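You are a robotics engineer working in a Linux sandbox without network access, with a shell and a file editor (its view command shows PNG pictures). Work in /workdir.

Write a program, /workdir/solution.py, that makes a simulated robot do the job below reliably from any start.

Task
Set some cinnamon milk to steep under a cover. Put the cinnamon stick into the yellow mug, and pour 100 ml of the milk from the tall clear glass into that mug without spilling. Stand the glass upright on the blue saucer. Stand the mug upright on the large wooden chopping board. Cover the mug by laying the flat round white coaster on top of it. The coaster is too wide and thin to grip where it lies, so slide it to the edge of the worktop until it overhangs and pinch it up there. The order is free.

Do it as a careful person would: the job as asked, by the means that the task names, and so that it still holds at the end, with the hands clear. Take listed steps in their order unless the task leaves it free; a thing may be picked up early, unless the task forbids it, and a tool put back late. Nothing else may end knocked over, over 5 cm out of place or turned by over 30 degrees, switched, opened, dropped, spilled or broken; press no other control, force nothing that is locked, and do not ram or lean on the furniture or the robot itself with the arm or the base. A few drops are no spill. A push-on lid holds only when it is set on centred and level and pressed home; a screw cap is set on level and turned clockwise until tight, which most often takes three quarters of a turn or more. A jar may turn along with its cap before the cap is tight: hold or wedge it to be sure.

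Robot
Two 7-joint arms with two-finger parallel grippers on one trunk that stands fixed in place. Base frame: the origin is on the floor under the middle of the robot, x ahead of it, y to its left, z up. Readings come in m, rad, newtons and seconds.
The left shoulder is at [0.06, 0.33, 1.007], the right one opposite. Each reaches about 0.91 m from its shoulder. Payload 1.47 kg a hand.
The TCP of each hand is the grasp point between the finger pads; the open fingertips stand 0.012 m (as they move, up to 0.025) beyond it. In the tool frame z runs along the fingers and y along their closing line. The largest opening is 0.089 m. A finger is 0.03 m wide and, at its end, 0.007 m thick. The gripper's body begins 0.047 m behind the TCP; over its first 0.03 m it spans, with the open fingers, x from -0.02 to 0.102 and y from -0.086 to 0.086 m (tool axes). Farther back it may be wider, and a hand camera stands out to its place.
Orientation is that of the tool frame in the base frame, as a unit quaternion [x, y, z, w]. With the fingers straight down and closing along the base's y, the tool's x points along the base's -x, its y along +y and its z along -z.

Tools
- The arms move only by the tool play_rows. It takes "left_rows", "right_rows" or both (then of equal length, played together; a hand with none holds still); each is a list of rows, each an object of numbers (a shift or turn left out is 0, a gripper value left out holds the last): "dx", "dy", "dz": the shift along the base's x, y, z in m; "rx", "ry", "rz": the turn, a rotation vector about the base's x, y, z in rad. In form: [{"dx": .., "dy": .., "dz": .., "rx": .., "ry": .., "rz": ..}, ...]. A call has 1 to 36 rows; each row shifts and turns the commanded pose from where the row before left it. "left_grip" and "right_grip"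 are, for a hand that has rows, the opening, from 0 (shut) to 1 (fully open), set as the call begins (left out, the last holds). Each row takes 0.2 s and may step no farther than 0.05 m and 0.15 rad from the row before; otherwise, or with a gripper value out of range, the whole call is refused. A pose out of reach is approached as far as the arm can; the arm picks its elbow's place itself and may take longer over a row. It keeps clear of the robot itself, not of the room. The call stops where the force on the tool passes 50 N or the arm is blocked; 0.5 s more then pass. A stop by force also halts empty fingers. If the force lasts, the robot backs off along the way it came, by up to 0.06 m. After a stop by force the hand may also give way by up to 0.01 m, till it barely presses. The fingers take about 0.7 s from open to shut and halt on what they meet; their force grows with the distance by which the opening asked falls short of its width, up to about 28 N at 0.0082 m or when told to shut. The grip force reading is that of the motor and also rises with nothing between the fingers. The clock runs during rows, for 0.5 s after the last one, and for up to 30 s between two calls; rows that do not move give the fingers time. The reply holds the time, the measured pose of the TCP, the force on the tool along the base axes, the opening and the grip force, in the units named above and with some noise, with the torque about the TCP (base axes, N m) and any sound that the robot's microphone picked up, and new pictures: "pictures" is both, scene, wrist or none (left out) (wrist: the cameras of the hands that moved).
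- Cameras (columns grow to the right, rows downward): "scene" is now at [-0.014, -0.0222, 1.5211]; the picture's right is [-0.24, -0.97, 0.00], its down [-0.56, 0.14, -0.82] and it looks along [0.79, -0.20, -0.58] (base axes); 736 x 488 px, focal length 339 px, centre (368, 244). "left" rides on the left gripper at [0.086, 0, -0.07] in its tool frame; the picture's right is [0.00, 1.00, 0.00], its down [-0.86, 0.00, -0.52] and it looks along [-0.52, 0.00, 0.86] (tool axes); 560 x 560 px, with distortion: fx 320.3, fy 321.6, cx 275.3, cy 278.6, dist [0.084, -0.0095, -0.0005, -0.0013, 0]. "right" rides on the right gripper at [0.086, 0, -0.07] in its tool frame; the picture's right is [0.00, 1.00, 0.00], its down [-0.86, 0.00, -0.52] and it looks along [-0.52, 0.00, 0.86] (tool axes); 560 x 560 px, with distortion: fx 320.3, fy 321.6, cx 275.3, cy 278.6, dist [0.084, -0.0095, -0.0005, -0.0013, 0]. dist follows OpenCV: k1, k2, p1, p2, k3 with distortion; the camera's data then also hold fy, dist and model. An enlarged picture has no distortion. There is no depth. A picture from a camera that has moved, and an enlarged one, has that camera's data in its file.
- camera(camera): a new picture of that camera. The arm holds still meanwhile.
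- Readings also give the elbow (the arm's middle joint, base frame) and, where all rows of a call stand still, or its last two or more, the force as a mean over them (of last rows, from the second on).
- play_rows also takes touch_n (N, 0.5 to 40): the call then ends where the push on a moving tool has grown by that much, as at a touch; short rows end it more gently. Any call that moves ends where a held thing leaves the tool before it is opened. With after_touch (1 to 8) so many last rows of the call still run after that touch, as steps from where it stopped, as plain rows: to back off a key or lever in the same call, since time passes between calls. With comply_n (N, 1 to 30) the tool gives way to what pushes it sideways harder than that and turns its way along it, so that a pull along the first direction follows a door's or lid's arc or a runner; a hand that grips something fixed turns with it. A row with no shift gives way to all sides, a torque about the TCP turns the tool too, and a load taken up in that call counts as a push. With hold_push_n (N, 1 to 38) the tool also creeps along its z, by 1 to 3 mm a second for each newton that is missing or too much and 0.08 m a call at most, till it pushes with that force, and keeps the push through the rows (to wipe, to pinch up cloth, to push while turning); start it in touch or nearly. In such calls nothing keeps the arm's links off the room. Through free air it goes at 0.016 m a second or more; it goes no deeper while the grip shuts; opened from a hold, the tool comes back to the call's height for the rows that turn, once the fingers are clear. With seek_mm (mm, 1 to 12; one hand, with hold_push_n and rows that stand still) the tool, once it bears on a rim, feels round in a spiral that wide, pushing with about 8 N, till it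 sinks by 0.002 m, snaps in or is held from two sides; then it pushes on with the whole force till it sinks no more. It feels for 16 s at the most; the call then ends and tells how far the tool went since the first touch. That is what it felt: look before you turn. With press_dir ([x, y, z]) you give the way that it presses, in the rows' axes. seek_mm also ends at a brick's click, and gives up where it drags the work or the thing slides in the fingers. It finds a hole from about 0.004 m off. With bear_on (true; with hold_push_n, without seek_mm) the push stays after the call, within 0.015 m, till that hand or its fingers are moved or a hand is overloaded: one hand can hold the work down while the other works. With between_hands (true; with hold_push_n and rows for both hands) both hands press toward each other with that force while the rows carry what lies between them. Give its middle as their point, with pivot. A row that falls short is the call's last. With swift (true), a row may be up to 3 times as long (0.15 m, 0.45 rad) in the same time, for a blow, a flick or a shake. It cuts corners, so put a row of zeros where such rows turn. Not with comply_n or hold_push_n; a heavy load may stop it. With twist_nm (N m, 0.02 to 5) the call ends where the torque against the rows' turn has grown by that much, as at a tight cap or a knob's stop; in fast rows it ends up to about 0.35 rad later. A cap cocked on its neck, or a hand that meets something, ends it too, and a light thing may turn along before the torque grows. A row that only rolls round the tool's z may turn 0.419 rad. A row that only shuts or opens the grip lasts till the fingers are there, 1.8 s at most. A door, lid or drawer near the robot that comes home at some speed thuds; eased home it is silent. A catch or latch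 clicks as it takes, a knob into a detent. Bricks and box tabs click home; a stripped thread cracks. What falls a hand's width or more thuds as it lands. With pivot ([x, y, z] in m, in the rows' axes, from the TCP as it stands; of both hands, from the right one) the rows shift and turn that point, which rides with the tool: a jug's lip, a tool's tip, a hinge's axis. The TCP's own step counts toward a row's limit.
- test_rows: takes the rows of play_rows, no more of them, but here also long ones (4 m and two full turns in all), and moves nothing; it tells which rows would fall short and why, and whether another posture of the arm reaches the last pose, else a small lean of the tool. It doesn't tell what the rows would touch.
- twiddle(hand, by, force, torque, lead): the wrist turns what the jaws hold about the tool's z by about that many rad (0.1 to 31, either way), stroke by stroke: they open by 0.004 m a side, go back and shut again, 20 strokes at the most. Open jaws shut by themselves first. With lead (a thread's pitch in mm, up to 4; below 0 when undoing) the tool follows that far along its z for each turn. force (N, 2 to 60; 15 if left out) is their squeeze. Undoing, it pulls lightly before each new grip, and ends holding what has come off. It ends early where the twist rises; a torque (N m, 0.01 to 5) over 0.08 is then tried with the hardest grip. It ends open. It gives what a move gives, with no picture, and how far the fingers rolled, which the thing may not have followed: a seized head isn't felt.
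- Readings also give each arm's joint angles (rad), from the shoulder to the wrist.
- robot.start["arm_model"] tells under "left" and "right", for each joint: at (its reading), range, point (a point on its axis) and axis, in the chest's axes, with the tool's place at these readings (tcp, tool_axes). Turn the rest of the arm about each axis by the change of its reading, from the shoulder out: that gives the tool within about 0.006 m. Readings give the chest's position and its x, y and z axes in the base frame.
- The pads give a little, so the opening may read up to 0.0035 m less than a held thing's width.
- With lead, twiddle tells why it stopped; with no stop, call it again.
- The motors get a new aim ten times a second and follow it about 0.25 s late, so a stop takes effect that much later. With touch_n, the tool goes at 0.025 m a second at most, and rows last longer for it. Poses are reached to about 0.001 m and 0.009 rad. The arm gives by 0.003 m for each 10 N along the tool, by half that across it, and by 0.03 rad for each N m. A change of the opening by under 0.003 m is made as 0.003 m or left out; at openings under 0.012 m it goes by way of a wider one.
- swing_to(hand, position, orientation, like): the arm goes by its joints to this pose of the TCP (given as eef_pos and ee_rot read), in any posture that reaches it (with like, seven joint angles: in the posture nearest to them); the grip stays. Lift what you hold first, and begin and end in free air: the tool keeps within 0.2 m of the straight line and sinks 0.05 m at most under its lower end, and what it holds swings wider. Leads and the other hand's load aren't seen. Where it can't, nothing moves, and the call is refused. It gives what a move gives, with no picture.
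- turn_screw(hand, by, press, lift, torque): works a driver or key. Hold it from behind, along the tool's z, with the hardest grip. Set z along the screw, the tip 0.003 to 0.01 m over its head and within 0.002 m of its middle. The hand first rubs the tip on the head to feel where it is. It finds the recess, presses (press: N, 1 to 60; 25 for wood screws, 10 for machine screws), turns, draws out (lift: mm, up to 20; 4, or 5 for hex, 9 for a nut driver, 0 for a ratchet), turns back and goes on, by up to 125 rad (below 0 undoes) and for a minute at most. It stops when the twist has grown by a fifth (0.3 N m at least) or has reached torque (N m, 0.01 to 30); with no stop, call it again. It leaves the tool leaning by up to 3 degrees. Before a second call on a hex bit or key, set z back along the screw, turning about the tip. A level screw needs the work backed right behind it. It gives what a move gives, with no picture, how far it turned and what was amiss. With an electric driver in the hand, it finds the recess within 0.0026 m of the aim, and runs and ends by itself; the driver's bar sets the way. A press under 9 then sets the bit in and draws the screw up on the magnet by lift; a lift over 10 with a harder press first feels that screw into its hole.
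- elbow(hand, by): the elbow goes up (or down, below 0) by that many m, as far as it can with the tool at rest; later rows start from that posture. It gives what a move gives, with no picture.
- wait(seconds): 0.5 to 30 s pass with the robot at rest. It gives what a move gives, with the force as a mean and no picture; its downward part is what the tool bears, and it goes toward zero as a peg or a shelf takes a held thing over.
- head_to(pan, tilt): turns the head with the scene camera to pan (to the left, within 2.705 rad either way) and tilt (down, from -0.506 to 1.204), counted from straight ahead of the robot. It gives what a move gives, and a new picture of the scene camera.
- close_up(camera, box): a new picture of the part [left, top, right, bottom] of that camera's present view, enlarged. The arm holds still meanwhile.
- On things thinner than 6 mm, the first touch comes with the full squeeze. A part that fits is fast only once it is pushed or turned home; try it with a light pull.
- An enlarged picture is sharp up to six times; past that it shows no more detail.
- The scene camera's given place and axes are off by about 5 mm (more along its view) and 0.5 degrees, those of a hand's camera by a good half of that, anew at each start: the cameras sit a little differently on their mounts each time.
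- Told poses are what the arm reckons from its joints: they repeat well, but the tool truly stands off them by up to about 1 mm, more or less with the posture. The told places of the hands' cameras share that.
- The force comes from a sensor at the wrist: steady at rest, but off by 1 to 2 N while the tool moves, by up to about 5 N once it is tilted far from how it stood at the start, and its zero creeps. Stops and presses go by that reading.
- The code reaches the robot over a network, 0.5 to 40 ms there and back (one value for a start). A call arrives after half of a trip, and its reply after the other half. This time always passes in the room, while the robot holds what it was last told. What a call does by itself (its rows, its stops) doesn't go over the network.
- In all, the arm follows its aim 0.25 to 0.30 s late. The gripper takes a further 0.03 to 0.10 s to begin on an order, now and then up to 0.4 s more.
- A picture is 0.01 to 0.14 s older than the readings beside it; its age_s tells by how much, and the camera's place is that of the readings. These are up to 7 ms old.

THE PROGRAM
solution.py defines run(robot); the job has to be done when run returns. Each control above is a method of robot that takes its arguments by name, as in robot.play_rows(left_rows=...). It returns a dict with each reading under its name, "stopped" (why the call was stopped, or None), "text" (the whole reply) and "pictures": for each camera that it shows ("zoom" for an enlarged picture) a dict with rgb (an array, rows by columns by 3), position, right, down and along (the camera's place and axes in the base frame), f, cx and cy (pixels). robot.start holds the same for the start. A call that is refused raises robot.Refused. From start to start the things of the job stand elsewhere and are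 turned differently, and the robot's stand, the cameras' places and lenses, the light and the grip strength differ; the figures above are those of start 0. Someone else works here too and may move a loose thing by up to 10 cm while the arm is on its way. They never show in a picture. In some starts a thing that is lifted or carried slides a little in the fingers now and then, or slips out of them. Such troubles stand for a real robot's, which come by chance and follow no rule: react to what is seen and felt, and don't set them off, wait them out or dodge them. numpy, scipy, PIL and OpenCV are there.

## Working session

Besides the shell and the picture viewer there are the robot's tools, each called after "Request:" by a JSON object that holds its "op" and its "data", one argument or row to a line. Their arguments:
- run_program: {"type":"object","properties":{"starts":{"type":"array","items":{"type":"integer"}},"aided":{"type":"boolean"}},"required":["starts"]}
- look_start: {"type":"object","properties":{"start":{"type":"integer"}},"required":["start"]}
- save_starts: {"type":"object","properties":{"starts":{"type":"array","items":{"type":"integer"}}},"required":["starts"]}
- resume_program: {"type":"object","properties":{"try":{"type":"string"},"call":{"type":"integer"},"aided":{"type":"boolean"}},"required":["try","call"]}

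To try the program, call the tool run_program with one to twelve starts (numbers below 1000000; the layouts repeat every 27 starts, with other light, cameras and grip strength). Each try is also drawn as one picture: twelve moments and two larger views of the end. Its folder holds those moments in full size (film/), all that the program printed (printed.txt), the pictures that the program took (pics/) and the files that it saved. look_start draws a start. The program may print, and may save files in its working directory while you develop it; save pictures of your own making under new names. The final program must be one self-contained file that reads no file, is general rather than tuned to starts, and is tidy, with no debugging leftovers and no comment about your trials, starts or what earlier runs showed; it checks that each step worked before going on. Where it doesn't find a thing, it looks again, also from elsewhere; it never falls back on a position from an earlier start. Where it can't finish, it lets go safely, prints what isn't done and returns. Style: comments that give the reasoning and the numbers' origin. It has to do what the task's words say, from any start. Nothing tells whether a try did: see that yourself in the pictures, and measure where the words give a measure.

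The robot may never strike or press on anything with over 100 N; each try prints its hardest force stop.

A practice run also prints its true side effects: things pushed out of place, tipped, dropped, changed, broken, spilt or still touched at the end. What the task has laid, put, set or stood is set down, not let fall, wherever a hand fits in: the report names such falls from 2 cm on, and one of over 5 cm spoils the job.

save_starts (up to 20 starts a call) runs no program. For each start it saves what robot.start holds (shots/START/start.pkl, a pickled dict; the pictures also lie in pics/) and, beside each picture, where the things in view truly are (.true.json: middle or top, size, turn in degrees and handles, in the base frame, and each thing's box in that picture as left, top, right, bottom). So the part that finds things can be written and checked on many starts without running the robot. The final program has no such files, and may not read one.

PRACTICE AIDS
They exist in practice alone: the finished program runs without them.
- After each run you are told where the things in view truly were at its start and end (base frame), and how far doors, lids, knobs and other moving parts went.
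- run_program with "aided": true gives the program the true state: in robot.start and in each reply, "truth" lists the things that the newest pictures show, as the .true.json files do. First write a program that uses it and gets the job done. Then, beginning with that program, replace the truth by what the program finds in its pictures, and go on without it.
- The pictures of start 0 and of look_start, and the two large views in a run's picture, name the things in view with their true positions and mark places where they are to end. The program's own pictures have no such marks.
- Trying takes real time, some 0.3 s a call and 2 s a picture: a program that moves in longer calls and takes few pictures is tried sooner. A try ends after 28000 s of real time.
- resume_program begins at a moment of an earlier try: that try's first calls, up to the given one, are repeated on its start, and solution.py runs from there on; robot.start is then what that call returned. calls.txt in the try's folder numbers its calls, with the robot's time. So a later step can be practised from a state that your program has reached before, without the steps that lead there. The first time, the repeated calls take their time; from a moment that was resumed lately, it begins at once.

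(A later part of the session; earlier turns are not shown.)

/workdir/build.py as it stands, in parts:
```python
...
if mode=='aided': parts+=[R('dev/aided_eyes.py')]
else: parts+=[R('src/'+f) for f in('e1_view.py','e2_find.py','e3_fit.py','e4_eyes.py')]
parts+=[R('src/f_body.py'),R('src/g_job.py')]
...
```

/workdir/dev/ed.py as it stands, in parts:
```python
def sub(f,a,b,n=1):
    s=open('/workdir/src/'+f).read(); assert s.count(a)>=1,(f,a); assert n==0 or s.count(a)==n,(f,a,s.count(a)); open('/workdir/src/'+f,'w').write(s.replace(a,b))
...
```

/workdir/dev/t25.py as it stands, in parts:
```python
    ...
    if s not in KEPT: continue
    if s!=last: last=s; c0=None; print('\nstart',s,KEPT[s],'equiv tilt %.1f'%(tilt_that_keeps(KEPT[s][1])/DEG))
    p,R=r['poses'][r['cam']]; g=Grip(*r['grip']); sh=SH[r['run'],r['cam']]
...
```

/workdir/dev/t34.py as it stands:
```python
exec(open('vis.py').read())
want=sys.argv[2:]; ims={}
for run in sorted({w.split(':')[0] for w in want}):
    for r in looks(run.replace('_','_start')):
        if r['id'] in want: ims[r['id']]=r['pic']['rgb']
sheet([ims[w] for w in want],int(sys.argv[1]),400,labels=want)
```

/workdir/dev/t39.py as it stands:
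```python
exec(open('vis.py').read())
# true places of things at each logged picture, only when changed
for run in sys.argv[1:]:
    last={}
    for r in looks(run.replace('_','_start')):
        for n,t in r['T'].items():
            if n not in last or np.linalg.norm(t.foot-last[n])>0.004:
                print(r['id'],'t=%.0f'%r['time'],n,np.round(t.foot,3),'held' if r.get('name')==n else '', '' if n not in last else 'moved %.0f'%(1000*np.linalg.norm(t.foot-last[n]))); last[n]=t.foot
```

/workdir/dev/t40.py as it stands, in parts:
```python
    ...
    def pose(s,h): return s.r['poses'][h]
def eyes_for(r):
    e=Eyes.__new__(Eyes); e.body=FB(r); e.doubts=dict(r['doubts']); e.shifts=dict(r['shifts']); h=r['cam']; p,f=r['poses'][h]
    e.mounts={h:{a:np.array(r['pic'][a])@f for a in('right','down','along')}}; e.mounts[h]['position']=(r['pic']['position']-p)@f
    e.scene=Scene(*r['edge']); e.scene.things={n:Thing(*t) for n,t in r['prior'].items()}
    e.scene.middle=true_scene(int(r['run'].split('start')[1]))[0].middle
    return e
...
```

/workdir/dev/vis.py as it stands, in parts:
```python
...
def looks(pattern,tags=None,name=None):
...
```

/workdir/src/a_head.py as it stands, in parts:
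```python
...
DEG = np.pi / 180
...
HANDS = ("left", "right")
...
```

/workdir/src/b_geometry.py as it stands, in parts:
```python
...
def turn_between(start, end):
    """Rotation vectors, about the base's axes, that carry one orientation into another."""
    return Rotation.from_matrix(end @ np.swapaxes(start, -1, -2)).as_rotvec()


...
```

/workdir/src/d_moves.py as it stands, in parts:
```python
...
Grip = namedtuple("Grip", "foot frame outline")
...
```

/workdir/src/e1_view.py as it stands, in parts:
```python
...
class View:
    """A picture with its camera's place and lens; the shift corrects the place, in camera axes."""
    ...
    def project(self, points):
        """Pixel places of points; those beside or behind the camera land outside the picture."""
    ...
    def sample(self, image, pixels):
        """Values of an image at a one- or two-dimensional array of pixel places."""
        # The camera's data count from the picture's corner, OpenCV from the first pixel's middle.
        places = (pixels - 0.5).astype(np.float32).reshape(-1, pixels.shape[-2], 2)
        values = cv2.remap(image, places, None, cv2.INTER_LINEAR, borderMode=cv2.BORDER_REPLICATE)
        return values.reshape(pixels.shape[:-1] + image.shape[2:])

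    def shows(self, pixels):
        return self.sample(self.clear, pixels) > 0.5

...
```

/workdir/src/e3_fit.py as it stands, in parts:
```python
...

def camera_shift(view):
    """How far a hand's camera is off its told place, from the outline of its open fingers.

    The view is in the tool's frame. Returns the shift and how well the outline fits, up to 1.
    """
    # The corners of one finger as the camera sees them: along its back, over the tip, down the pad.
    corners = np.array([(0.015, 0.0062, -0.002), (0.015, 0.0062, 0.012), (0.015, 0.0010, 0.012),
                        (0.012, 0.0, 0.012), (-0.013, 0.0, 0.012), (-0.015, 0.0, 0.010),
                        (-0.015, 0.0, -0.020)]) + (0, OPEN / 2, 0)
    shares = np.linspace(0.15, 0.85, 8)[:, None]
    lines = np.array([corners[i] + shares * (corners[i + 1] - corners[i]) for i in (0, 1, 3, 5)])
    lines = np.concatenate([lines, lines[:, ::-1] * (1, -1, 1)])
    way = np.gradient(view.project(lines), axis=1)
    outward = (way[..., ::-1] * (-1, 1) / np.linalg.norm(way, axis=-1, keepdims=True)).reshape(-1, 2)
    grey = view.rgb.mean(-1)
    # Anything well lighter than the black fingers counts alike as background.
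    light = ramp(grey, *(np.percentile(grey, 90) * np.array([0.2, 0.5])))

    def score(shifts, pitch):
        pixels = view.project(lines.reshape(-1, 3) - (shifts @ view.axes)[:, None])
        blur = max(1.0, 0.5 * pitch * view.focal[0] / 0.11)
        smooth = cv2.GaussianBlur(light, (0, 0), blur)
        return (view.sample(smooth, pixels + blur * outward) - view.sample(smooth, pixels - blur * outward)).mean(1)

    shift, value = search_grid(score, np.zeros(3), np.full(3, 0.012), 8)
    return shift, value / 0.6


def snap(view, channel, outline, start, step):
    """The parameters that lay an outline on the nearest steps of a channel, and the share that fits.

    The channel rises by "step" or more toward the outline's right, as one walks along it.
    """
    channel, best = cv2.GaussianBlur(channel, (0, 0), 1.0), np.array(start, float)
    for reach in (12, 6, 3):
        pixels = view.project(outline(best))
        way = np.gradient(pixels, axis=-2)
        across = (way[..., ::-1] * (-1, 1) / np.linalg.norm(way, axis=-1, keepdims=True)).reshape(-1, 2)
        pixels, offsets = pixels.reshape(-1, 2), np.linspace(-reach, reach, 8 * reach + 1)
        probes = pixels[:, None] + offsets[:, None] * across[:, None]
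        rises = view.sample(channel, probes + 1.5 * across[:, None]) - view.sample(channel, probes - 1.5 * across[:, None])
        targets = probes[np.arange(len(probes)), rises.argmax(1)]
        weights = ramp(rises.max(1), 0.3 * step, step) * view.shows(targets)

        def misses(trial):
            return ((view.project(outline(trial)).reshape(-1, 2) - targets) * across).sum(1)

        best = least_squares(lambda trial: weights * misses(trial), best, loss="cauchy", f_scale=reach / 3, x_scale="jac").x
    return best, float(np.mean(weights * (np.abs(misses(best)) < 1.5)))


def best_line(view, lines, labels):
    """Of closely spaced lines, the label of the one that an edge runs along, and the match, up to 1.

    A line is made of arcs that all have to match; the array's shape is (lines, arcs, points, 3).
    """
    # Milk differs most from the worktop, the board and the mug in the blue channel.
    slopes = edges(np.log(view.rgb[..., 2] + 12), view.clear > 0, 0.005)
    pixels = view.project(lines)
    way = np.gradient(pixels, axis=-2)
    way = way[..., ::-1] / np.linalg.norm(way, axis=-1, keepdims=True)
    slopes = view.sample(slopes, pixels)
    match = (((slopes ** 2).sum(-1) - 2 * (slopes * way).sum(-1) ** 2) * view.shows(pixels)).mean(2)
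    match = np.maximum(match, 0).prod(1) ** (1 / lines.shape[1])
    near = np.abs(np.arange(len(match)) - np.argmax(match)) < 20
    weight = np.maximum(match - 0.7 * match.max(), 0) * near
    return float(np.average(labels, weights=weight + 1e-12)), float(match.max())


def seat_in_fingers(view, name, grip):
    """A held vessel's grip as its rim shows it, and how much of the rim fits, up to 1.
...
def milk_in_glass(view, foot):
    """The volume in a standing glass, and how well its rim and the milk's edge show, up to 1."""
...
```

```bash
cd /workdir/dev; cat ed.py; cat > e50.py <<'EOF'
from ed import *
f='e3_fit.py'
sub(f,'''def camera_shift(view):''','''def rightward(pixels):
    """Unit vectors to the right of lines in a picture; zero where a line has shrunk to a point."""
    way = np.gradient(pixels, axis=-2)
    return way[..., ::-1] * (-1, 1) / (np.linalg.norm(way, axis=-1, keepdims=True) + 1e-9)


def camera_shift(view):''')
sub(f,'''    way = np.gradient(view.project(lines), axis=1)
    outward = (way[..., ::-1] * (-1, 1) / np.linalg.norm(way, axis=-1, keepdims=True)).reshape(-1, 2)
''','''    outward = rightward(view.project(lines)).reshape(-1, 2)
''')
sub(f,'''        way = np.gradient(pixels, axis=-2)
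        across = (way[..., ::-1] * (-1, 1) / np.linalg.norm(way, axis=-1, keepdims=True)).reshape(-1, 2)
        pixels, offsets = pixels.reshape(-1, 2), np.linspace(-reach, reach, 8 * reach + 1)
''','''        pixels, across = pixels.reshape(-1, 2), rightward(pixels).reshape(-1, 2)
        offsets = np.linspace(-reach, reach, 8 * reach + 1)
''')
sub(f,'''    way = np.gradient(pixels, axis=-2)
    way = way[..., ::-1] / np.linalg.norm(way, axis=-1, keepdims=True)
    slopes = view.sample(slopes, pixels)
    match = (((slopes ** 2).sum(-1) - 2 * (slopes * way).sum(-1) ** 2) * view.shows(pixels)).mean(2)
''','''    slopes = view.sample(slopes, pixels)
    across = (slopes[..., ::-1] * rightward(pixels)).sum(-1)
    # Slopes across a line speak for it, slopes along it against it.
    match = ((2 * across ** 2 - (slopes ** 2).sum(-1)) * view.shows(pixels)).mean(2)
''')
EOF
PYTHONPATH=. python e50.py; cat t40.py; cat > t50.py <<'EOF'
exec(open('vis.py').read())
src=open('t40.py').read()
exec(src[src.index('def eyes_for'):src.index('\nfor ')] if 'def eyes_for' in src else '')
for r in looks(sys.argv[1],tags=['seat','gauge']):
    hand=r['cam']; place,frame=r['poses'][hand]; p=r['pic']
    sh=r['shifts'][hand][1]
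    mount={a:p[a]@frame for a in('right','down','along')}; mount['position']=(p['position']-place)@frame
    near=View({**p,**mount},sh); near.clear[int(near.centre[1] + near.focal[1] * np.tan(37 * DEG)):] = 0
    if r['tag']=='seat':
        g=Grip(*r['grip']); s,share=seat_in_fingers(near,r['name'],g)
        print(r['id'],r['name'],'share %.2f'%share,'moved',(s.foot-g.foot)@g.frame,'tilt %.1f'%(turn_between(g.frame,s.frame)[1]/DEG),'err',place+frame@s.foot-r['T'][r['name']].foot if r['name'] in r['T'] else None)
    else:
        v=View(p,sh); v.clear=near.clear
        print(r['id'],'gauge',milk_in_glass(v,r['prior']['glass'][0]))
EOF
python t50.py '031_start6'; python t50.py '031_start12'; grep -v "^  sight\|^PIC\|^shift\|^begin" ../runs/031_start12/trace.txt
```

```text
def sub(f,a,b,n=1):
    s=open('/workdir/src/'+f).read(); assert s.count(a)>=1,(f,a); assert n==0 or s.count(a)==n,(f,a,s.count(a)); open('/workdir/src/'+f,'w').write(s.replace(a,b))
def between(f,a,b,new):
    s=open('/workdir/src/'+f).read(); i=s.index(a); j=s.index(b,i) if b else len(s); open('/workdir/src/'+f,'w').write(s[:i]+new+s[j:])
# replay the logged "moved" looks
exec(open('vis.py').read())
import re
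class FB:
    def __init__(s,r): s.r=r
    def picture(s,h): return s.r['pic']
    def width(s,h): return s.r['widths'][h]
    def pose(s,h): return s.r['poses'][h]
def eyes_for(r):
    e=Eyes.__new__(Eyes); e.body=FB(r); e.doubts=dict(r['doubts']); e.shifts=dict(r['shifts']); h=r['cam']; p,f=r['poses'][h]
    e.mounts={h:{a:np.array(r['pic'][a])@f for a in('right','down','along')}}; e.mounts[h]['position']=(r['pic']['position']-p)@f
    e.scene=Scene(*r['edge']); e.scene.things={n:Thing(*t) for n,t in r['prior'].items()}
    e.scene.middle=true_scene(int(r['run'].split('start')[1]))[0].middle
    return e
if __name__=='__main__':
  out=[]
  def trace(*a):
    if a[0]=='  sight': out.append(a)
  for pat in sys.argv[1:]:
    milk={}
    for r in looks(pat):
        if 'moved' not in r['stack'] or r['cam'] not in HANDS: continue
        if r['run'] not in milk:
            g=re.findall(r'^gauge (\S+) (\S+)',open('../runs/'+r['run']+'/trace.txt').read(),re.M); milk[r['run']]=next((float(a) for a,b in g if float(b)>.48),160)
        e=eyes_for(r); held=r['name']; tgt={'mug':'board','stick':'mug','coaster':'mug','glass':'saucer' if 'deliver' in r['stack'] else 'mug'}[held]
        e.scene.milk=milk[r['run']]-(100 if tgt=='saucer' else 0)
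        class NoHead(Exception): pass
        def hv(p): raise NoHead
        e.head_views=hv; out.clear(); before=e.scene.things[tgt].foot
        try: ch=e.look_at(r['cam'],tgt,(held,Grip(*r['grip'])))
        except NoHead: ch=None
        t=r['T'].get(tgt); a=out[0]
        print(r['id'],held,'->',tgt,'knee' if 'pour' in r['stack'] else '','score %.2f'%a[2],'raw err %s'%(t and round(1000*flat(a[4]-t.foot))),'prior err %s'%(t and round(1000*flat(before-t.foot))),'change',ch if ch is None else round(1000*ch))
edge 46.0 0.4621 0.4228
middle -0.1
STEP mug_to_board 55.5
grip mug 0.0783 24.6
  seat mug 0.9468 [ 0.004  -0.0002 -0.0019] -0.0253
  seat mug 0.9441 [0. 0. 0.] 0.0165
convey mug False 87.9 [0.5, 0.0, -2.2] 24.6
  seat mug 0.9763 [-0.     -0.      0.0001] 0.0143
stood mug [ 0.0002 -0.0002 -0.0015] [0.5, 0.1, 0.4]
STEP stick_to_mug 101.4
stick touch [ 0.0002 -0.0003 -0.0002] [0.0, -0.3, 0.4]
grip stick 0.0117 27.5
stick in False [ 0.     -0.0005 -0.0002] [1.0, 0.0, 0.5]
STEP pour_milk 139.6
gauge 154.5816 0.775
grip glass 0.0576 25.5
  seat glass 0.7227 [ 0.0036 -0.0004  0.0001] 0.0
  seat glass 0.7375 [ 0.  0. -0.] 0.0
convey glass False 194.1 [0.9, -1.2, -3.2] 24.5
  seat glass 0.6625 [ 0.0016  0.0002 -0.0038] 0.0
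  seat glass 0.6157 [-0. -0. -0.] 0.0
TROUBLE the glass has slid in the fingers 205.4
  seat glass 0.6839 [0. 0. 0.] 0.0
convey glass False 206.8 [0.8, -0.3, -3.2] 24.5
  seat glass 0.675 [-0.  0.  0.] 0.0
stood glass [-0.0003  0.0004  0.0003] [0.7, -0.4, -2.2]
gauge 153.8289 0.587
middle -0.1
STEP pour_milk 254.7
gauge 153.8663 0.632
grip glass 0.0567 22.3
  seat glass 0.8011 [ 0.0048 -0.0002  0.0005] 0.0
  seat glass 0.7954 [ 0.  0. -0.] 0.0
convey glass False 276.9 [1.1, -0.1, -3.3] 27.7
  seat glass 0.77 [ 0.  0. -0.] 0.0
  seat glass 0.824 [-0. -0.  0.] 0.0
tilt 76.702 76.7636
tilt 78.202 78.4306 keep 54.5816 slant -45.0
  seat glass 0.7456 [-0.  0. -0.] 0.0
convey glass False 332.3 [0.6, 0.3, -2.1] 28.3
  seat glass 0.8103 [ 0.0019 -0.0002 -0.0051] 0.0
stood glass [-0.0001  0.0001  0.0018] [0.8, -0.2, 0.4]
gauge 45.4192 0.7549
STEP slide_coaster 343.8
  edge 0.4681 0.1448
press [ 0.0004  0.0001 -0.0011] [0.3, 0.2, 0.7]
drawn None [ 0.0023  0.0015 -0.0009] [2.3, 2.8, 6.7]
STEP cover_mug 372.5
grip coaster 0.0069 27.8
laid True [ 0.0003 -0.0001 -0.0005] [0.2, -0.5, 1.5]
middle -0.11
END 460.4 cpu 56.1921 {'board': [0.9209, 0.093, 0.91], 'saucer': [0.3252, 0.4746, 0.91], 'mug': [0.8142, 0.0522, 0.928], 'glass': [0.3231, 0.4792, 0.915], 'coaster': [0.8126, 0.0537, 1.02]}Traceback (most recent call last):
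  File "/workdir/dev/t50.py", line 3, in <module>
    exec(src[src.index('def eyes_for'):src.index('\nfor ')] if 'def eyes_for' in src else '')
                                       ~~~~~~~~~^^^^^^^^^^
ValueError: substring not found
Traceback (most recent call last):
  File "/workdir/dev/t50.py", line 3, in <module>
    exec(src[src.index('def eyes_for'):src.index('\nfor ')] if 'def eyes_for' in src else '')
                                       ~~~~~~~~~^^^^^^^^^^
ValueError: substring not found
```

```bash
cd /workdir/dev; sed -i '2,3d' t50.py; python t50.py '031_start6'; python t50.py '031_start12'; python t50.py '031_start18';  grep -v "^  sight\|^PIC\|^shift\|^begin" ../runs/031_start18/trace.txt; grep -v "^  sight\|^PIC\|^shift\|^begin" ../runs/031_start5/trace.txt; python t39.py 031_5; cat ../runs/031_start12/printed.txt
```

```text
031_6:21 mug share 1.00 moved [ 0.0031 -0.0024 -0.0019] tilt -0.8 err [-0.0017 -0.0019 -0.0022]
031_6:22 mug share 1.00 moved [ 0.0001 -0.0027 -0.0001] tilt -0.2 err [-0.0013 -0.0019 -0.0015]
031_6:23 mug share 0.74 moved [-0.0184 -0.0029 -0.0369] tilt -1.5 err [-0.0031 -0.0011 -0.0015]
031_12:17 mug share 0.95 moved [ 0.0037  0.0007 -0.0023] tilt -0.1 err [ 0.0001 -0.0005 -0.002 ]
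031_12:18 mug share 0.94 moved [-0.0004  0.0004 -0.0005] tilt -0.1 err [ 0.0003 -0.0016 -0.0019]
031_12:19 mug share 0.98 moved [-0.0009  0.0005 -0.0002] tilt -0.1 err [-0.0001 -0.0012 -0.0016]
031_12:30 gauge (np.float64(154.58179230931074), 0.7749999761581421)
031_12:31 glass share 0.76 moved [ 0.003   0.     -0.0001] tilt 0.0 err [-0.0009 -0.     -0.0006]
031_12:32 glass share 0.70 moved [-0.0007  0.0006 -0.0002] tilt 0.0 err [-0.0015 -0.0001 -0.0006]
031_12:33 glass share 0.67 moved [ 0.0011  0.0007 -0.0041] tilt 0.0 err [-0.0002 -0.0009 -0.0008]
031_12:35 glass share 0.61 moved [-0.0004  0.     -0.0005] tilt 0.0 err [0.0152 0.0561 0.0302]
031_12:36 glass share 0.70 moved [-0.0003  0.0002 -0.0006] tilt 0.0 err [ 0.0004 -0.0008 -0.0008]
031_12:37 glass share 0.69 moved [-0.0007  0.0002 -0.0004] tilt 0.0 err [-0.0002 -0.0006 -0.0008]
031_12:39 gauge (np.float64(153.82517061813263), 0.5773114869918422)
031_12:53 gauge (np.float64(153.87551981275212), 0.6226252478559833)
031_12:54 glass share 0.80 moved [ 0.0042  0.0001 -0.    ] tilt 0.0 err [-0.0002 -0.001  -0.0006]
031_12:55 glass share 0.80 moved [-0.0006  0.0003 -0.0002] tilt 0.0 err [-0.0008 -0.0008 -0.0007]
031_12:56 glass share 0.78 moved [-0.0003  0.0003 -0.0003] tilt 0.0 err [-0.0005 -0.0001 -0.0003]
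031_12:58 glass share 0.82 moved [-0.0003  0.0001 -0.0004] tilt 0.0 err [0.015  0.0567 0.0313]
031_12:60 glass share 0.63 moved [-0.0005  0.0006 -0.    ] tilt 0.0 err [ 0.0001 -0.0008 -0.0003]
031_12:61 glass share 0.82 moved [-0.0022  0.0001 -0.0052] tilt -1.5 err [-0.001   0.0014 -0.0003]
031_12:64 gauge (np.float64(45.438031170231504), 0.7408012583015596)
031_18:14 mug share 1.00 moved [ 0.0036 -0.003  -0.0017] tilt -0.7 err [-0.0018 -0.0019 -0.0009]
031_18:15 mug share 1.00 moved [ 0.0001 -0.0031 -0.0008] tilt -0.1 err [-0.0016 -0.0019 -0.0018]
031_18:16 mug share 1.00 moved [ 0.0011 -0.0025 -0.0007] tilt 0.1 err [-0.0012 -0.0021 -0.0017]
031_18:25 gauge (np.float64(172.82255629539074), 0.660382432544834)
031_18:26 glass share 0.71 moved [ 0.0354 -0.0035 -0.0197] tilt -30.6 err [ 0.029  -0.0118 -0.0188]
031_18:27 glass share 0.65 moved [-0.0006 -0.0034 -0.0005] tilt 0.0 err [-0.0015 -0.0037 -0.0004]
031_18:28 glass share 0.60 moved [ 0.0006 -0.0024 -0.0005] tilt 0.0 err [-0.0034 -0.0026 -0.0003]
031_18:30 glass share 0.59 moved [ 0.0006 -0.0024  0.0006] tilt 0.0 err [-0.0017  0.0545  0.0273]
031_18:32 glass share 0.59 moved [ 0.0008 -0.0028 -0.0003] tilt 0.0 err [-0.0024 -0.002  -0.0002]
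031_18:33 glass share 0.69 moved [-0.0001 -0.0029 -0.0005] tilt 0.0 err [-0.0008 -0.0039  0.0006]
031_18:36 gauge (np.float64(63.43269480788021), 0.7846552729606628)
edge 0.0 0.4692 0.4762
middle -0.14
STEP mug_to_board 38.8
grip mug 0.0768 27.5
  seat mug 1.0 [ 0.0034 -0.0002 -0.0013] -0.6413
  seat mug 1.0 [-0. -0. -0.] -0.0364
convey mug False 72.5 [0.1, -0.3, -3.4] 27.7
  seat mug 0.9972 [ 0.0003 -0.     -0.    ] 0.2388
stood mug [-0.      0.0002 -0.0008] [0.8, -0.5, -2.2]
STEP stick_to_mug 83.7
stick touch [-0.     -0.0003 -0.0001] [0.0, 0.1, 0.9]
grip stick 0.0116 27.5
stick in False [ 0.0006 -0.0001 -0.0001] [0.3, 0.3, -0.2]
STEP pour_milk 120.6
gauge 172.8318 0.6685
grip glass 0.0564 24.1
  seat glass 0.5375 [ 0.0047 -0.0008  0.0003] 0.0
  seat glass 0.6375 [-0.0001  0.     -0.0001] 0.0
convey glass False 162.5 [0.2, 0.0, -4.3] 23.9
  seat glass 0.6375 [-0.0001  0.      0.0001] 0.0
  seat glass 0.5758 [ 0.0001  0.     -0.0001] 0.0
tilt 74.6372 74.5935
tilt 76.1372 75.919 keep 72.8318 slant -28.0
  seat glass 0.603 [ 0.  0. -0.] 0.0
convey glass False 211.6 [0.4, -0.2, -3.5] 24.4
  seat glass 0.6862 [ 0.0003 -0.0001  0.0001] 0.0
stood glass [0.0003 0.     0.002 ] [0.1, -0.3, -0.8]
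gauge 63.4163 0.7847
STEP slide_coaster 223.0
  edge 0.4758 0.1125
press [-0.0001 -0.0001 -0.0011] [0.0, -0.2, 0.3]
drawn None [ 0.0017 -0.0008 -0.0008] [2.1, -1.7, 5.6]
STEP cover_mug 251.6
grip coaster 0.0068 27.8
laid True [ 0.0004 -0.      0.0001] [0.5, -0.3, 0.2]
middle -0.14
END 341.0 cpu 37.0244 {'board': [0.7141, -0.5851, 0.91], 'saucer': [0.5588, -0.0134, 0.91], 'mug': [0.6563, -0.5856, 0.928], 'glass': [0.5557, -0.0138, 0.915], 'coaster': [0.6554, -0.5828, 1.02]}
edge 45.0 0.4634 0.3154
middle -0.08
STEP mug_to_board 40.9
grip mug 0.0772 27.7
  seat mug 1.0 [-0.0001 -0.0004  0.0002] -0.3611
  seat mug 1.0 [-0.0001  0.     -0.    ] -0.0712
convey mug False 83.5 [-0.5, 0.8, -2.9] 27.3
  seat mug 1.0 [-0.0001 -0.0001  0.0002] -0.0743
stood mug [ 0.0002 -0.0001  0.0005] [0.1, 0.2, -2.5]
STEP stick_to_mug 96.7
stick touch [-0.0004  0.0003  0.001 ] [0.2, -0.1, 0.2]
grip stick 0.0117 28.0
stick in False [-0.0001  0.0005  0.    ] [-0.3, 0.2, -0.2]
STEP pour_milk 134.8
gauge 184.6474 0.6442
grip glass 0.0569 22.9
  seat glass 0.6219 [-0.0011 -0.0002  0.0016] 0.0
  seat glass 0.575 [-0.0001 -0.      0.    ] 0.0
convey glass False 187.6 [0.1, 0.1, -3.7] 22.9
  seat glass 0.725 [0. 0. 0.] 0.0
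  seat glass 0.7173 [-0.0001 -0.0001 -0.0013] 0.0
tilt 73.2709 73.0547
tilt 74.7709 74.9335 keep 84.6474 slant -45.0
  seat glass 0.7125 [-0.     -0.0001 -0.0009] 0.0
convey glass False 244.3 [0.7, -0.2, -2.8] 27.9
  seat glass 0.1732 [ 0.0403 -0.001  -0.0018] 17.7657
TROUBLE the glass has slid in the fingers 244.3
  seat glass 0.1748 [ 0.0375 -0.0008 -0.0022] 16.5544
convey glass False 251.9 [-0.2, -0.2, -3.4] 27.9
  seat glass 0.975 [ 0.0002 -0.     -0.0241] 0.0
stood glass [ 0.0004 -0.0003  0.0024] [-0.3, 0.1, -3.1]
gauge 80.9743 0.6358
middle -0.08
STEP glass_to_saucer 343.2
gauge 84.6024 0.4886
grip glass 0.0585 25.9
  seat glass 0.7125 [-0.0031 -0.0006  0.0016] 0.0
  seat glass 0.6875 [-0.  0. -0.] 0.0
convey glass False 368.2 [0.3, 0.1, -2.8] 24.9
  seat glass 0.675 [ 0. -0. -0.] 0.0
stood glass [ 0.     -0.0001  0.0028] [0.4, 0.4, -0.6]
gauge 81.8382 0.4764
gauge 81.6319 0.6708
STEP slide_coaster 380.5
  edge 0.4755 0.1315
press [-0.0001  0.0003  0.0004] [-0.3, 0.2, 0.5]
drawn None [0.0022 0.0021 0.0001] [2.2, 2.2, 5.3]
STEP cover_mug 417.7
grip coaster 0.007 28.0
laid True [-0.0003 -0.0007  0.0015] [-0.1, 0.1, 0.7]
middle -0.1
END 501.2 cpu 60.2484 {'board': [0.9202, 0.095, 0.91], 'mug': [0.8217, 0.0497, 0.928], 'glass': [0.1961, 0.525, 0.915], 'coaster': [0.8183, 0.047, 1.02], 'saucer': [0.1953, 0.5246, 0.91]}
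031_5:1 t=11 stick [0.54 0.47 0.91]  
031_5:1 t=11 mug [0.729 0.282 0.91 ]  
031_5:1 t=11 glass [0.569 0.67  0.91 ]  
031_5:1 t=11 saucer [0.29  0.475 0.91 ]  
031_5:1 t=11 board [0.919 0.092 0.91 ]  
031_5:1 t=11 coaster [0.622 0.198 0.91 ]  
031_5:13 t=54 mug [0.78  0.368 0.91 ]  moved 100
031_5:16 t=69 mug [0.78  0.367 0.929] held moved 19
031_5:17 t=84 mug [0.822 0.05  0.945] held moved 319
031_5:21 t=94 mug [0.821 0.05  0.928]  moved 17
031_5:24 t=123 stick [0.836 0.045 1.106] held moved 554
031_5:25 t=133 stick [0.835 0.048 0.969]  moved 137
031_5:30 t=160 glass [0.569 0.671 0.929] held moved 19
031_5:31 t=188 glass [0.844 0.14  0.954] held moved 599
031_5:33 t=193 glass [0.843 0.131 0.968] held moved 17
031_5:35 t=216 glass [0.847 0.143 0.952] held moved 20
031_5:36 t=244 glass [0.288 0.479 0.918] held moved 653
031_5:36 t=244 saucer [0.208 0.518 0.91 ]  moved 93
031_5:38 t=252 glass [0.288 0.64  0.919] held moved 161
031_5:38 t=252 saucer [0.196 0.525 0.91 ]  moved 14
031_5:39 t=260 glass [0.288 0.639 0.91 ]  moved 9
031_5:64 t=361 glass [0.289 0.64  0.931] held moved 21
031_5:65 t=368 glass [0.196 0.523 0.943] held moved 150
031_5:67 t=377 glass [0.194 0.523 0.916]  moved 27
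031_5:72 t=418 coaster [0.568 0.143 0.91 ]  moved 77
031_5:75 t=441 coaster [0.769 0.039 1.094] held moved 292
031_5:76 t=461 coaster [0.818 0.047 1.02 ]  moved 88
Trouble: the glass has slid in the fingers.
Done: 109 ml of milk steep under the coaster.
```

```bash
cd /workdir/dev; python t34.py 3 031_5:35 031_5:36 031_5:38 031_18:26 031_18:25 031_18:36; cat > t51.py <<'EOF'
exec(open('vis.py').read())
for r in looks(sys.argv[1]):
    hand=r['cam']
    if hand not in HANDS: continue
    place,frame=r['poses'][hand]; p=r['pic']
    print(r['id'],hand,r['tag'],(p['position']-place)@frame,p['along']@frame,r['shifts'][hand], [t for t in r['truth'] if t['name']=='tall glass'] if r['tag'] in('seat','gauge') and r['name']!='mug' else '')
EOF
python t51.py 031_start18 | cut -c1-520
```

```text
031_18:9 left look_round [ 0.0864 -0.     -0.0698] [-0.5165 -0.0001  0.8563] (0.0, array([0., 0., 0.])) 
031_18:10 right look_round [ 0.0859  0.0016 -0.0706] [-0.5183 -0.0005  0.8553] (0.0, array([0., 0., 0.])) 
031_18:11 right look_round [ 0.086   0.0014 -0.0699] [-0.5171 -0.0007  0.856 ] (0.6507274249735966, array([0.0023, 0.0009, 0.001 ])) 
031_18:12 right look_round [ 0.0863  0.0014 -0.0698] [-0.5167 -0.0014  0.8561] (0.7384988988793763, array([ 0.0022,  0.0007, -0.0001])) 
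031_18:13 right look_at [ 0.086   0.0017 -0.0699] [-0.516  -0.0007  0.8565] (0.7384988988793763, array([ 0.0022,  0.0007, -0.0001])) 
031_18:14 right seat [ 0.0865  0.0013 -0.0695] [-0.5168 -0.0011  0.8561] (0.7384988988793763, array([ 0.0022,  0.0007, -0.0001])) 
031_18:15 right seat [ 0.0861  0.0016 -0.0694] [-0.518  -0.0009  0.8554] (0.7384988988793763, array([ 0.0022,  0.0007, -0.0001])) 
031_18:16 right seat [ 0.0865  0.0009 -0.0687] [-0.5183 -0.0005  0.8552] (0.7384988988793763, array([ 0.0022,  0.0007, -0.0001])) 
031_18:17 right look_at [ 0.0863  0.001  -0.0687] [-0.5181 -0.0003  0.8553] (0.7384988988793763, array([ 0.0022,  0.0007, -0.0001])) 
031_18:18 right look_at [ 0.0867  0.0008 -0.0689] [-0.5172 -0.0015  0.8558] (0.7384988988793763, array([ 0.0022,  0.0007, -0.0001])) 
031_18:19 right look_round [ 0.0854  0.0012 -0.0702] [-0.5168 -0.0006  0.8561] (0.7384988988793763, array([ 0.0022,  0.0007, -0.0001])) 
031_18:20 right look_at [ 0.0853  0.0015 -0.0701] [-0.517  -0.0015  0.8559] (0.7384988988793763, array([ 0.0022,  0.0007, -0.0001])) 
031_18:21 right look_at [ 0.0856 -0.0014 -0.069 ] [-0.5166  0.0002  0.8562] (0.7384988988793763, array([ 0.0022,  0.0007, -0.0001])) 
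031_18:22 right look_round [ 0.0856 -0.0009 -0.0693] [-0.5162 -0.      0.8565] (0.7384988988793763, array([ 0.0022,  0.0007, -0.0001])) 
031_18:23 right look_round [ 0.0862  0.002  -0.0701] [-0.5169 -0.0002  0.8561] (0.7384988988793763, array([ 0.0022,  0.0007, -0.0001])) 
031_18:24 right look_at [ 0.0861  0.0014 -0.0699] [-0.5166  0.0004  0.8563] (0.7384988988793763, array([ 0.0022,  0.0007, -0.0001])) 
031_18:25 right gauge [ 0.0862  0.0014 -0.07  ] [-0.5168  0.0003  0.8562] (0.7384988988793763, array([ 0.0022,  0.0007, -0.0001])) [{'name': 'tall glass', 'centre': [0.713, -0.16, 0.98], 'size': [0.064, 0.061, 0.14], 'yaw': 20.0, 'tilt': 0, 'foot_top_z': [0.91, 1.05]}]
031_18:26 right seat [ 0.0858  0.002  -0.0701] [-0.5169 -0.0015  0.8561] (0.7384988988793763, array([ 0.0022,  0.0007, -0.0001])) [{'name': 'tall glass', 'centre': [0.713, -0.163, 0.98], 'size': [0.064, 0.061, 0.14], 'yaw': 20.0, 'tilt': 1, 'foot_top_z': [0.91, 1.051]}]
031_18:27 right seat [ 0.086   0.0019 -0.0703] [-0.5159 -0.0016  0.8567] (0.7384988988793763, array([ 0.0022,  0.0007, -0.0001])) [{'name': 'tall glass', 'centre': [0.713, -0.164, 1.0], 'size': [0.064, 0.061, 0.14], 'yaw': 20.0, 'tilt': 1, 'foot_top_z': [0.929, 1.07]}]
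031_18:28 right seat [ 0.0864  0.0008 -0.069 ] [-0.5169 -0.0003  0.856 ] (0.7384988988793763, array([ 0.0022,  0.0007, -0.0001])) [{'name': 'tall glass', 'centre': [0.659, -0.49, 1.025], 'size': [0.064, 0.061, 0.14], 'yaw': -28.0, 'tilt': 1, 'foot_top_z': [0.954, 1.095]}]
031_18:29 right look_at [ 0.0863  0.0008 -0.0691] [-0.517  -0.0003  0.8559] (0.7384988988793763, array([ 0.0022,  0.0007, -0.0001])) 
031_18:30 right seat [ 0.0876  0.0008 -0.0697] [-0.5179 -0.0002  0.8555] (0.7384988988793763, array([ 0.0022,  0.0007, -0.0001])) [{'name': 'tall glass', 'centre': [0.659, -0.502, 1.041], 'size': [0.064, 0.061, 0.14], 'yaw': -18.0, 'tilt': 54, 'foot_top_z': [0.966, 1.116]}]
031_18:31 right look_at [ 0.0876  0.0007 -0.0698] [-0.5179 -0.0003  0.8555] (0.7384988988793763, array([ 0.0022,  0.0007, -0.0001])) 
031_18:32 right seat [ 0.0868  0.0013 -0.0689] [-0.5185 -0.0014  0.8552] (0.7384988988793763, array([ 0.0022,  0.0007, -0.0001])) [{'name': 'tall glass', 'centre': [0.658, -0.49, 1.024], 'size': [0.064, 0.061, 0.14], 'yaw': -27.0, 'tilt': 1, 'foot_top_z': [0.953, 1.095]}]
031_18:33 right seat [ 0.086   0.0013 -0.0701] [-0.5166 -0.0004  0.8563] (0.7384988988793763, array([ 0.0022,  0.0007, -0.0001])) [{'name': 'tall glass', 'centre': [0.557, -0.011, 1.014], 'size': [0.064, 0.061, 0.14], 'yaw': 28.0, 'tilt': 1, 'foot_top_z': [0.944, 1.085]}]
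031_18:34 right look_at [ 0.0859  0.0015 -0.07  ] [-0.5166 -0.0002  0.8562] (0.7384988988793763, array([ 0.0022,  0.0007, -0.0001])) 
031_18:35 right look_at [ 0.086   0.0015 -0.07  ] [-0.5176 -0.      0.8556] (0.7384988988793763, array([ 0.0022,  0.0007, -0.0001])) 
031_18:36 right gauge [ 0.086   0.0014 -0.07  ] [-0.5174 -0.0001  0.8557] (0.7384988988793763, array([ 0.0022,  0.0007, -0.0001])) [{'name': 'tall glass', 'centre': [0.559, -0.012, 0.986], 'size': [0.064, 0.061, 0.14], 'yaw': 28.0, 'tilt': 0, 'foot_top_z': [0.916, 1.056]}]
031_18:37 right look_round [ 0.0856  0.0014 -0.07  ] [-0.5175 -0.0001  0.8557] (0.7384988988793763, array([ 0.0022,  0.0007, -0.0001])) 
031_18:38 right look_at [ 0.085   0.0008 -0.0698] [-0.5173 -0.0001  0.8558] (0.7384988988793763, array([ 0.0022,  0.0007, -0.0001])) 
031_18:39 right look_round [ 0.0855  0.0011 -0.0707] [-0.5165  0.0006  0.8563] (0.7384988988793763, array([ 0.0022,  0.0007, -0.0001])) 
031_18:40 right look_round [ 0.0849 -0.0001 -0.0694] [-0.5168 -0.0004  0.8561] (0.7384988988793763, array([ 0.0022,  0.0007, -0.0001])) 
031_18:41 right look_at [ 0.085  -0.0003 -0.0698] [-0.5151  0.0008  0.8571] (0.7384988988793763, array([ 0.0022,  0.0007, -0.0001])) 
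031_18:42 right look_at [ 0.0847  0.0001 -0.0694] [-0.5158 -0.001   0.8566] (0.7384988988793763, array([ 0.0022,  0.0007, -0.0001])) 
031_18:51 right look_round [ 0.0862  0.002  -0.0699] [-0.5176 -0.0004  0.8556] (0.7384988988793763, array([ 0.0022,  0.0007, -0.0001])) 
031_18:52 left look_round [ 0.0862  0.0003 -0.0699] [-0.5166 -0.0003  0.8562] (0.6074556205953908, array([-0.0009,  0.0016,  0.0023])) 
031_18:53 left look_round [ 0.0865 -0.0001 -0.0698] [-0.5178 -0.0003  0.8554] (0.6074556205953908, array([-0.0009,  0.0016,  0.0023])) 
031_18:54 left look_round [ 0.0863  0.0001 -0.0696] [-0.5179 -0.0001  0.8555] (0.6074556205953908, array([-0.0009,  0.0016,  0.0023])) 
031_18:55 right look_round [ 0.086   0.0016 -0.0704] [-0.5169 -0.0005  0.856 ] (0.7384988988793763, array([ 0.0022,  0.0007, -0.0001])) 
031_18:56 left look_round [ 0.0862  0.0003 -0.0697] [-0.5176 -0.0009  0.8556] (0.6085354253485404, array([-0.0009,  0.0016,  0.0024])) 
```

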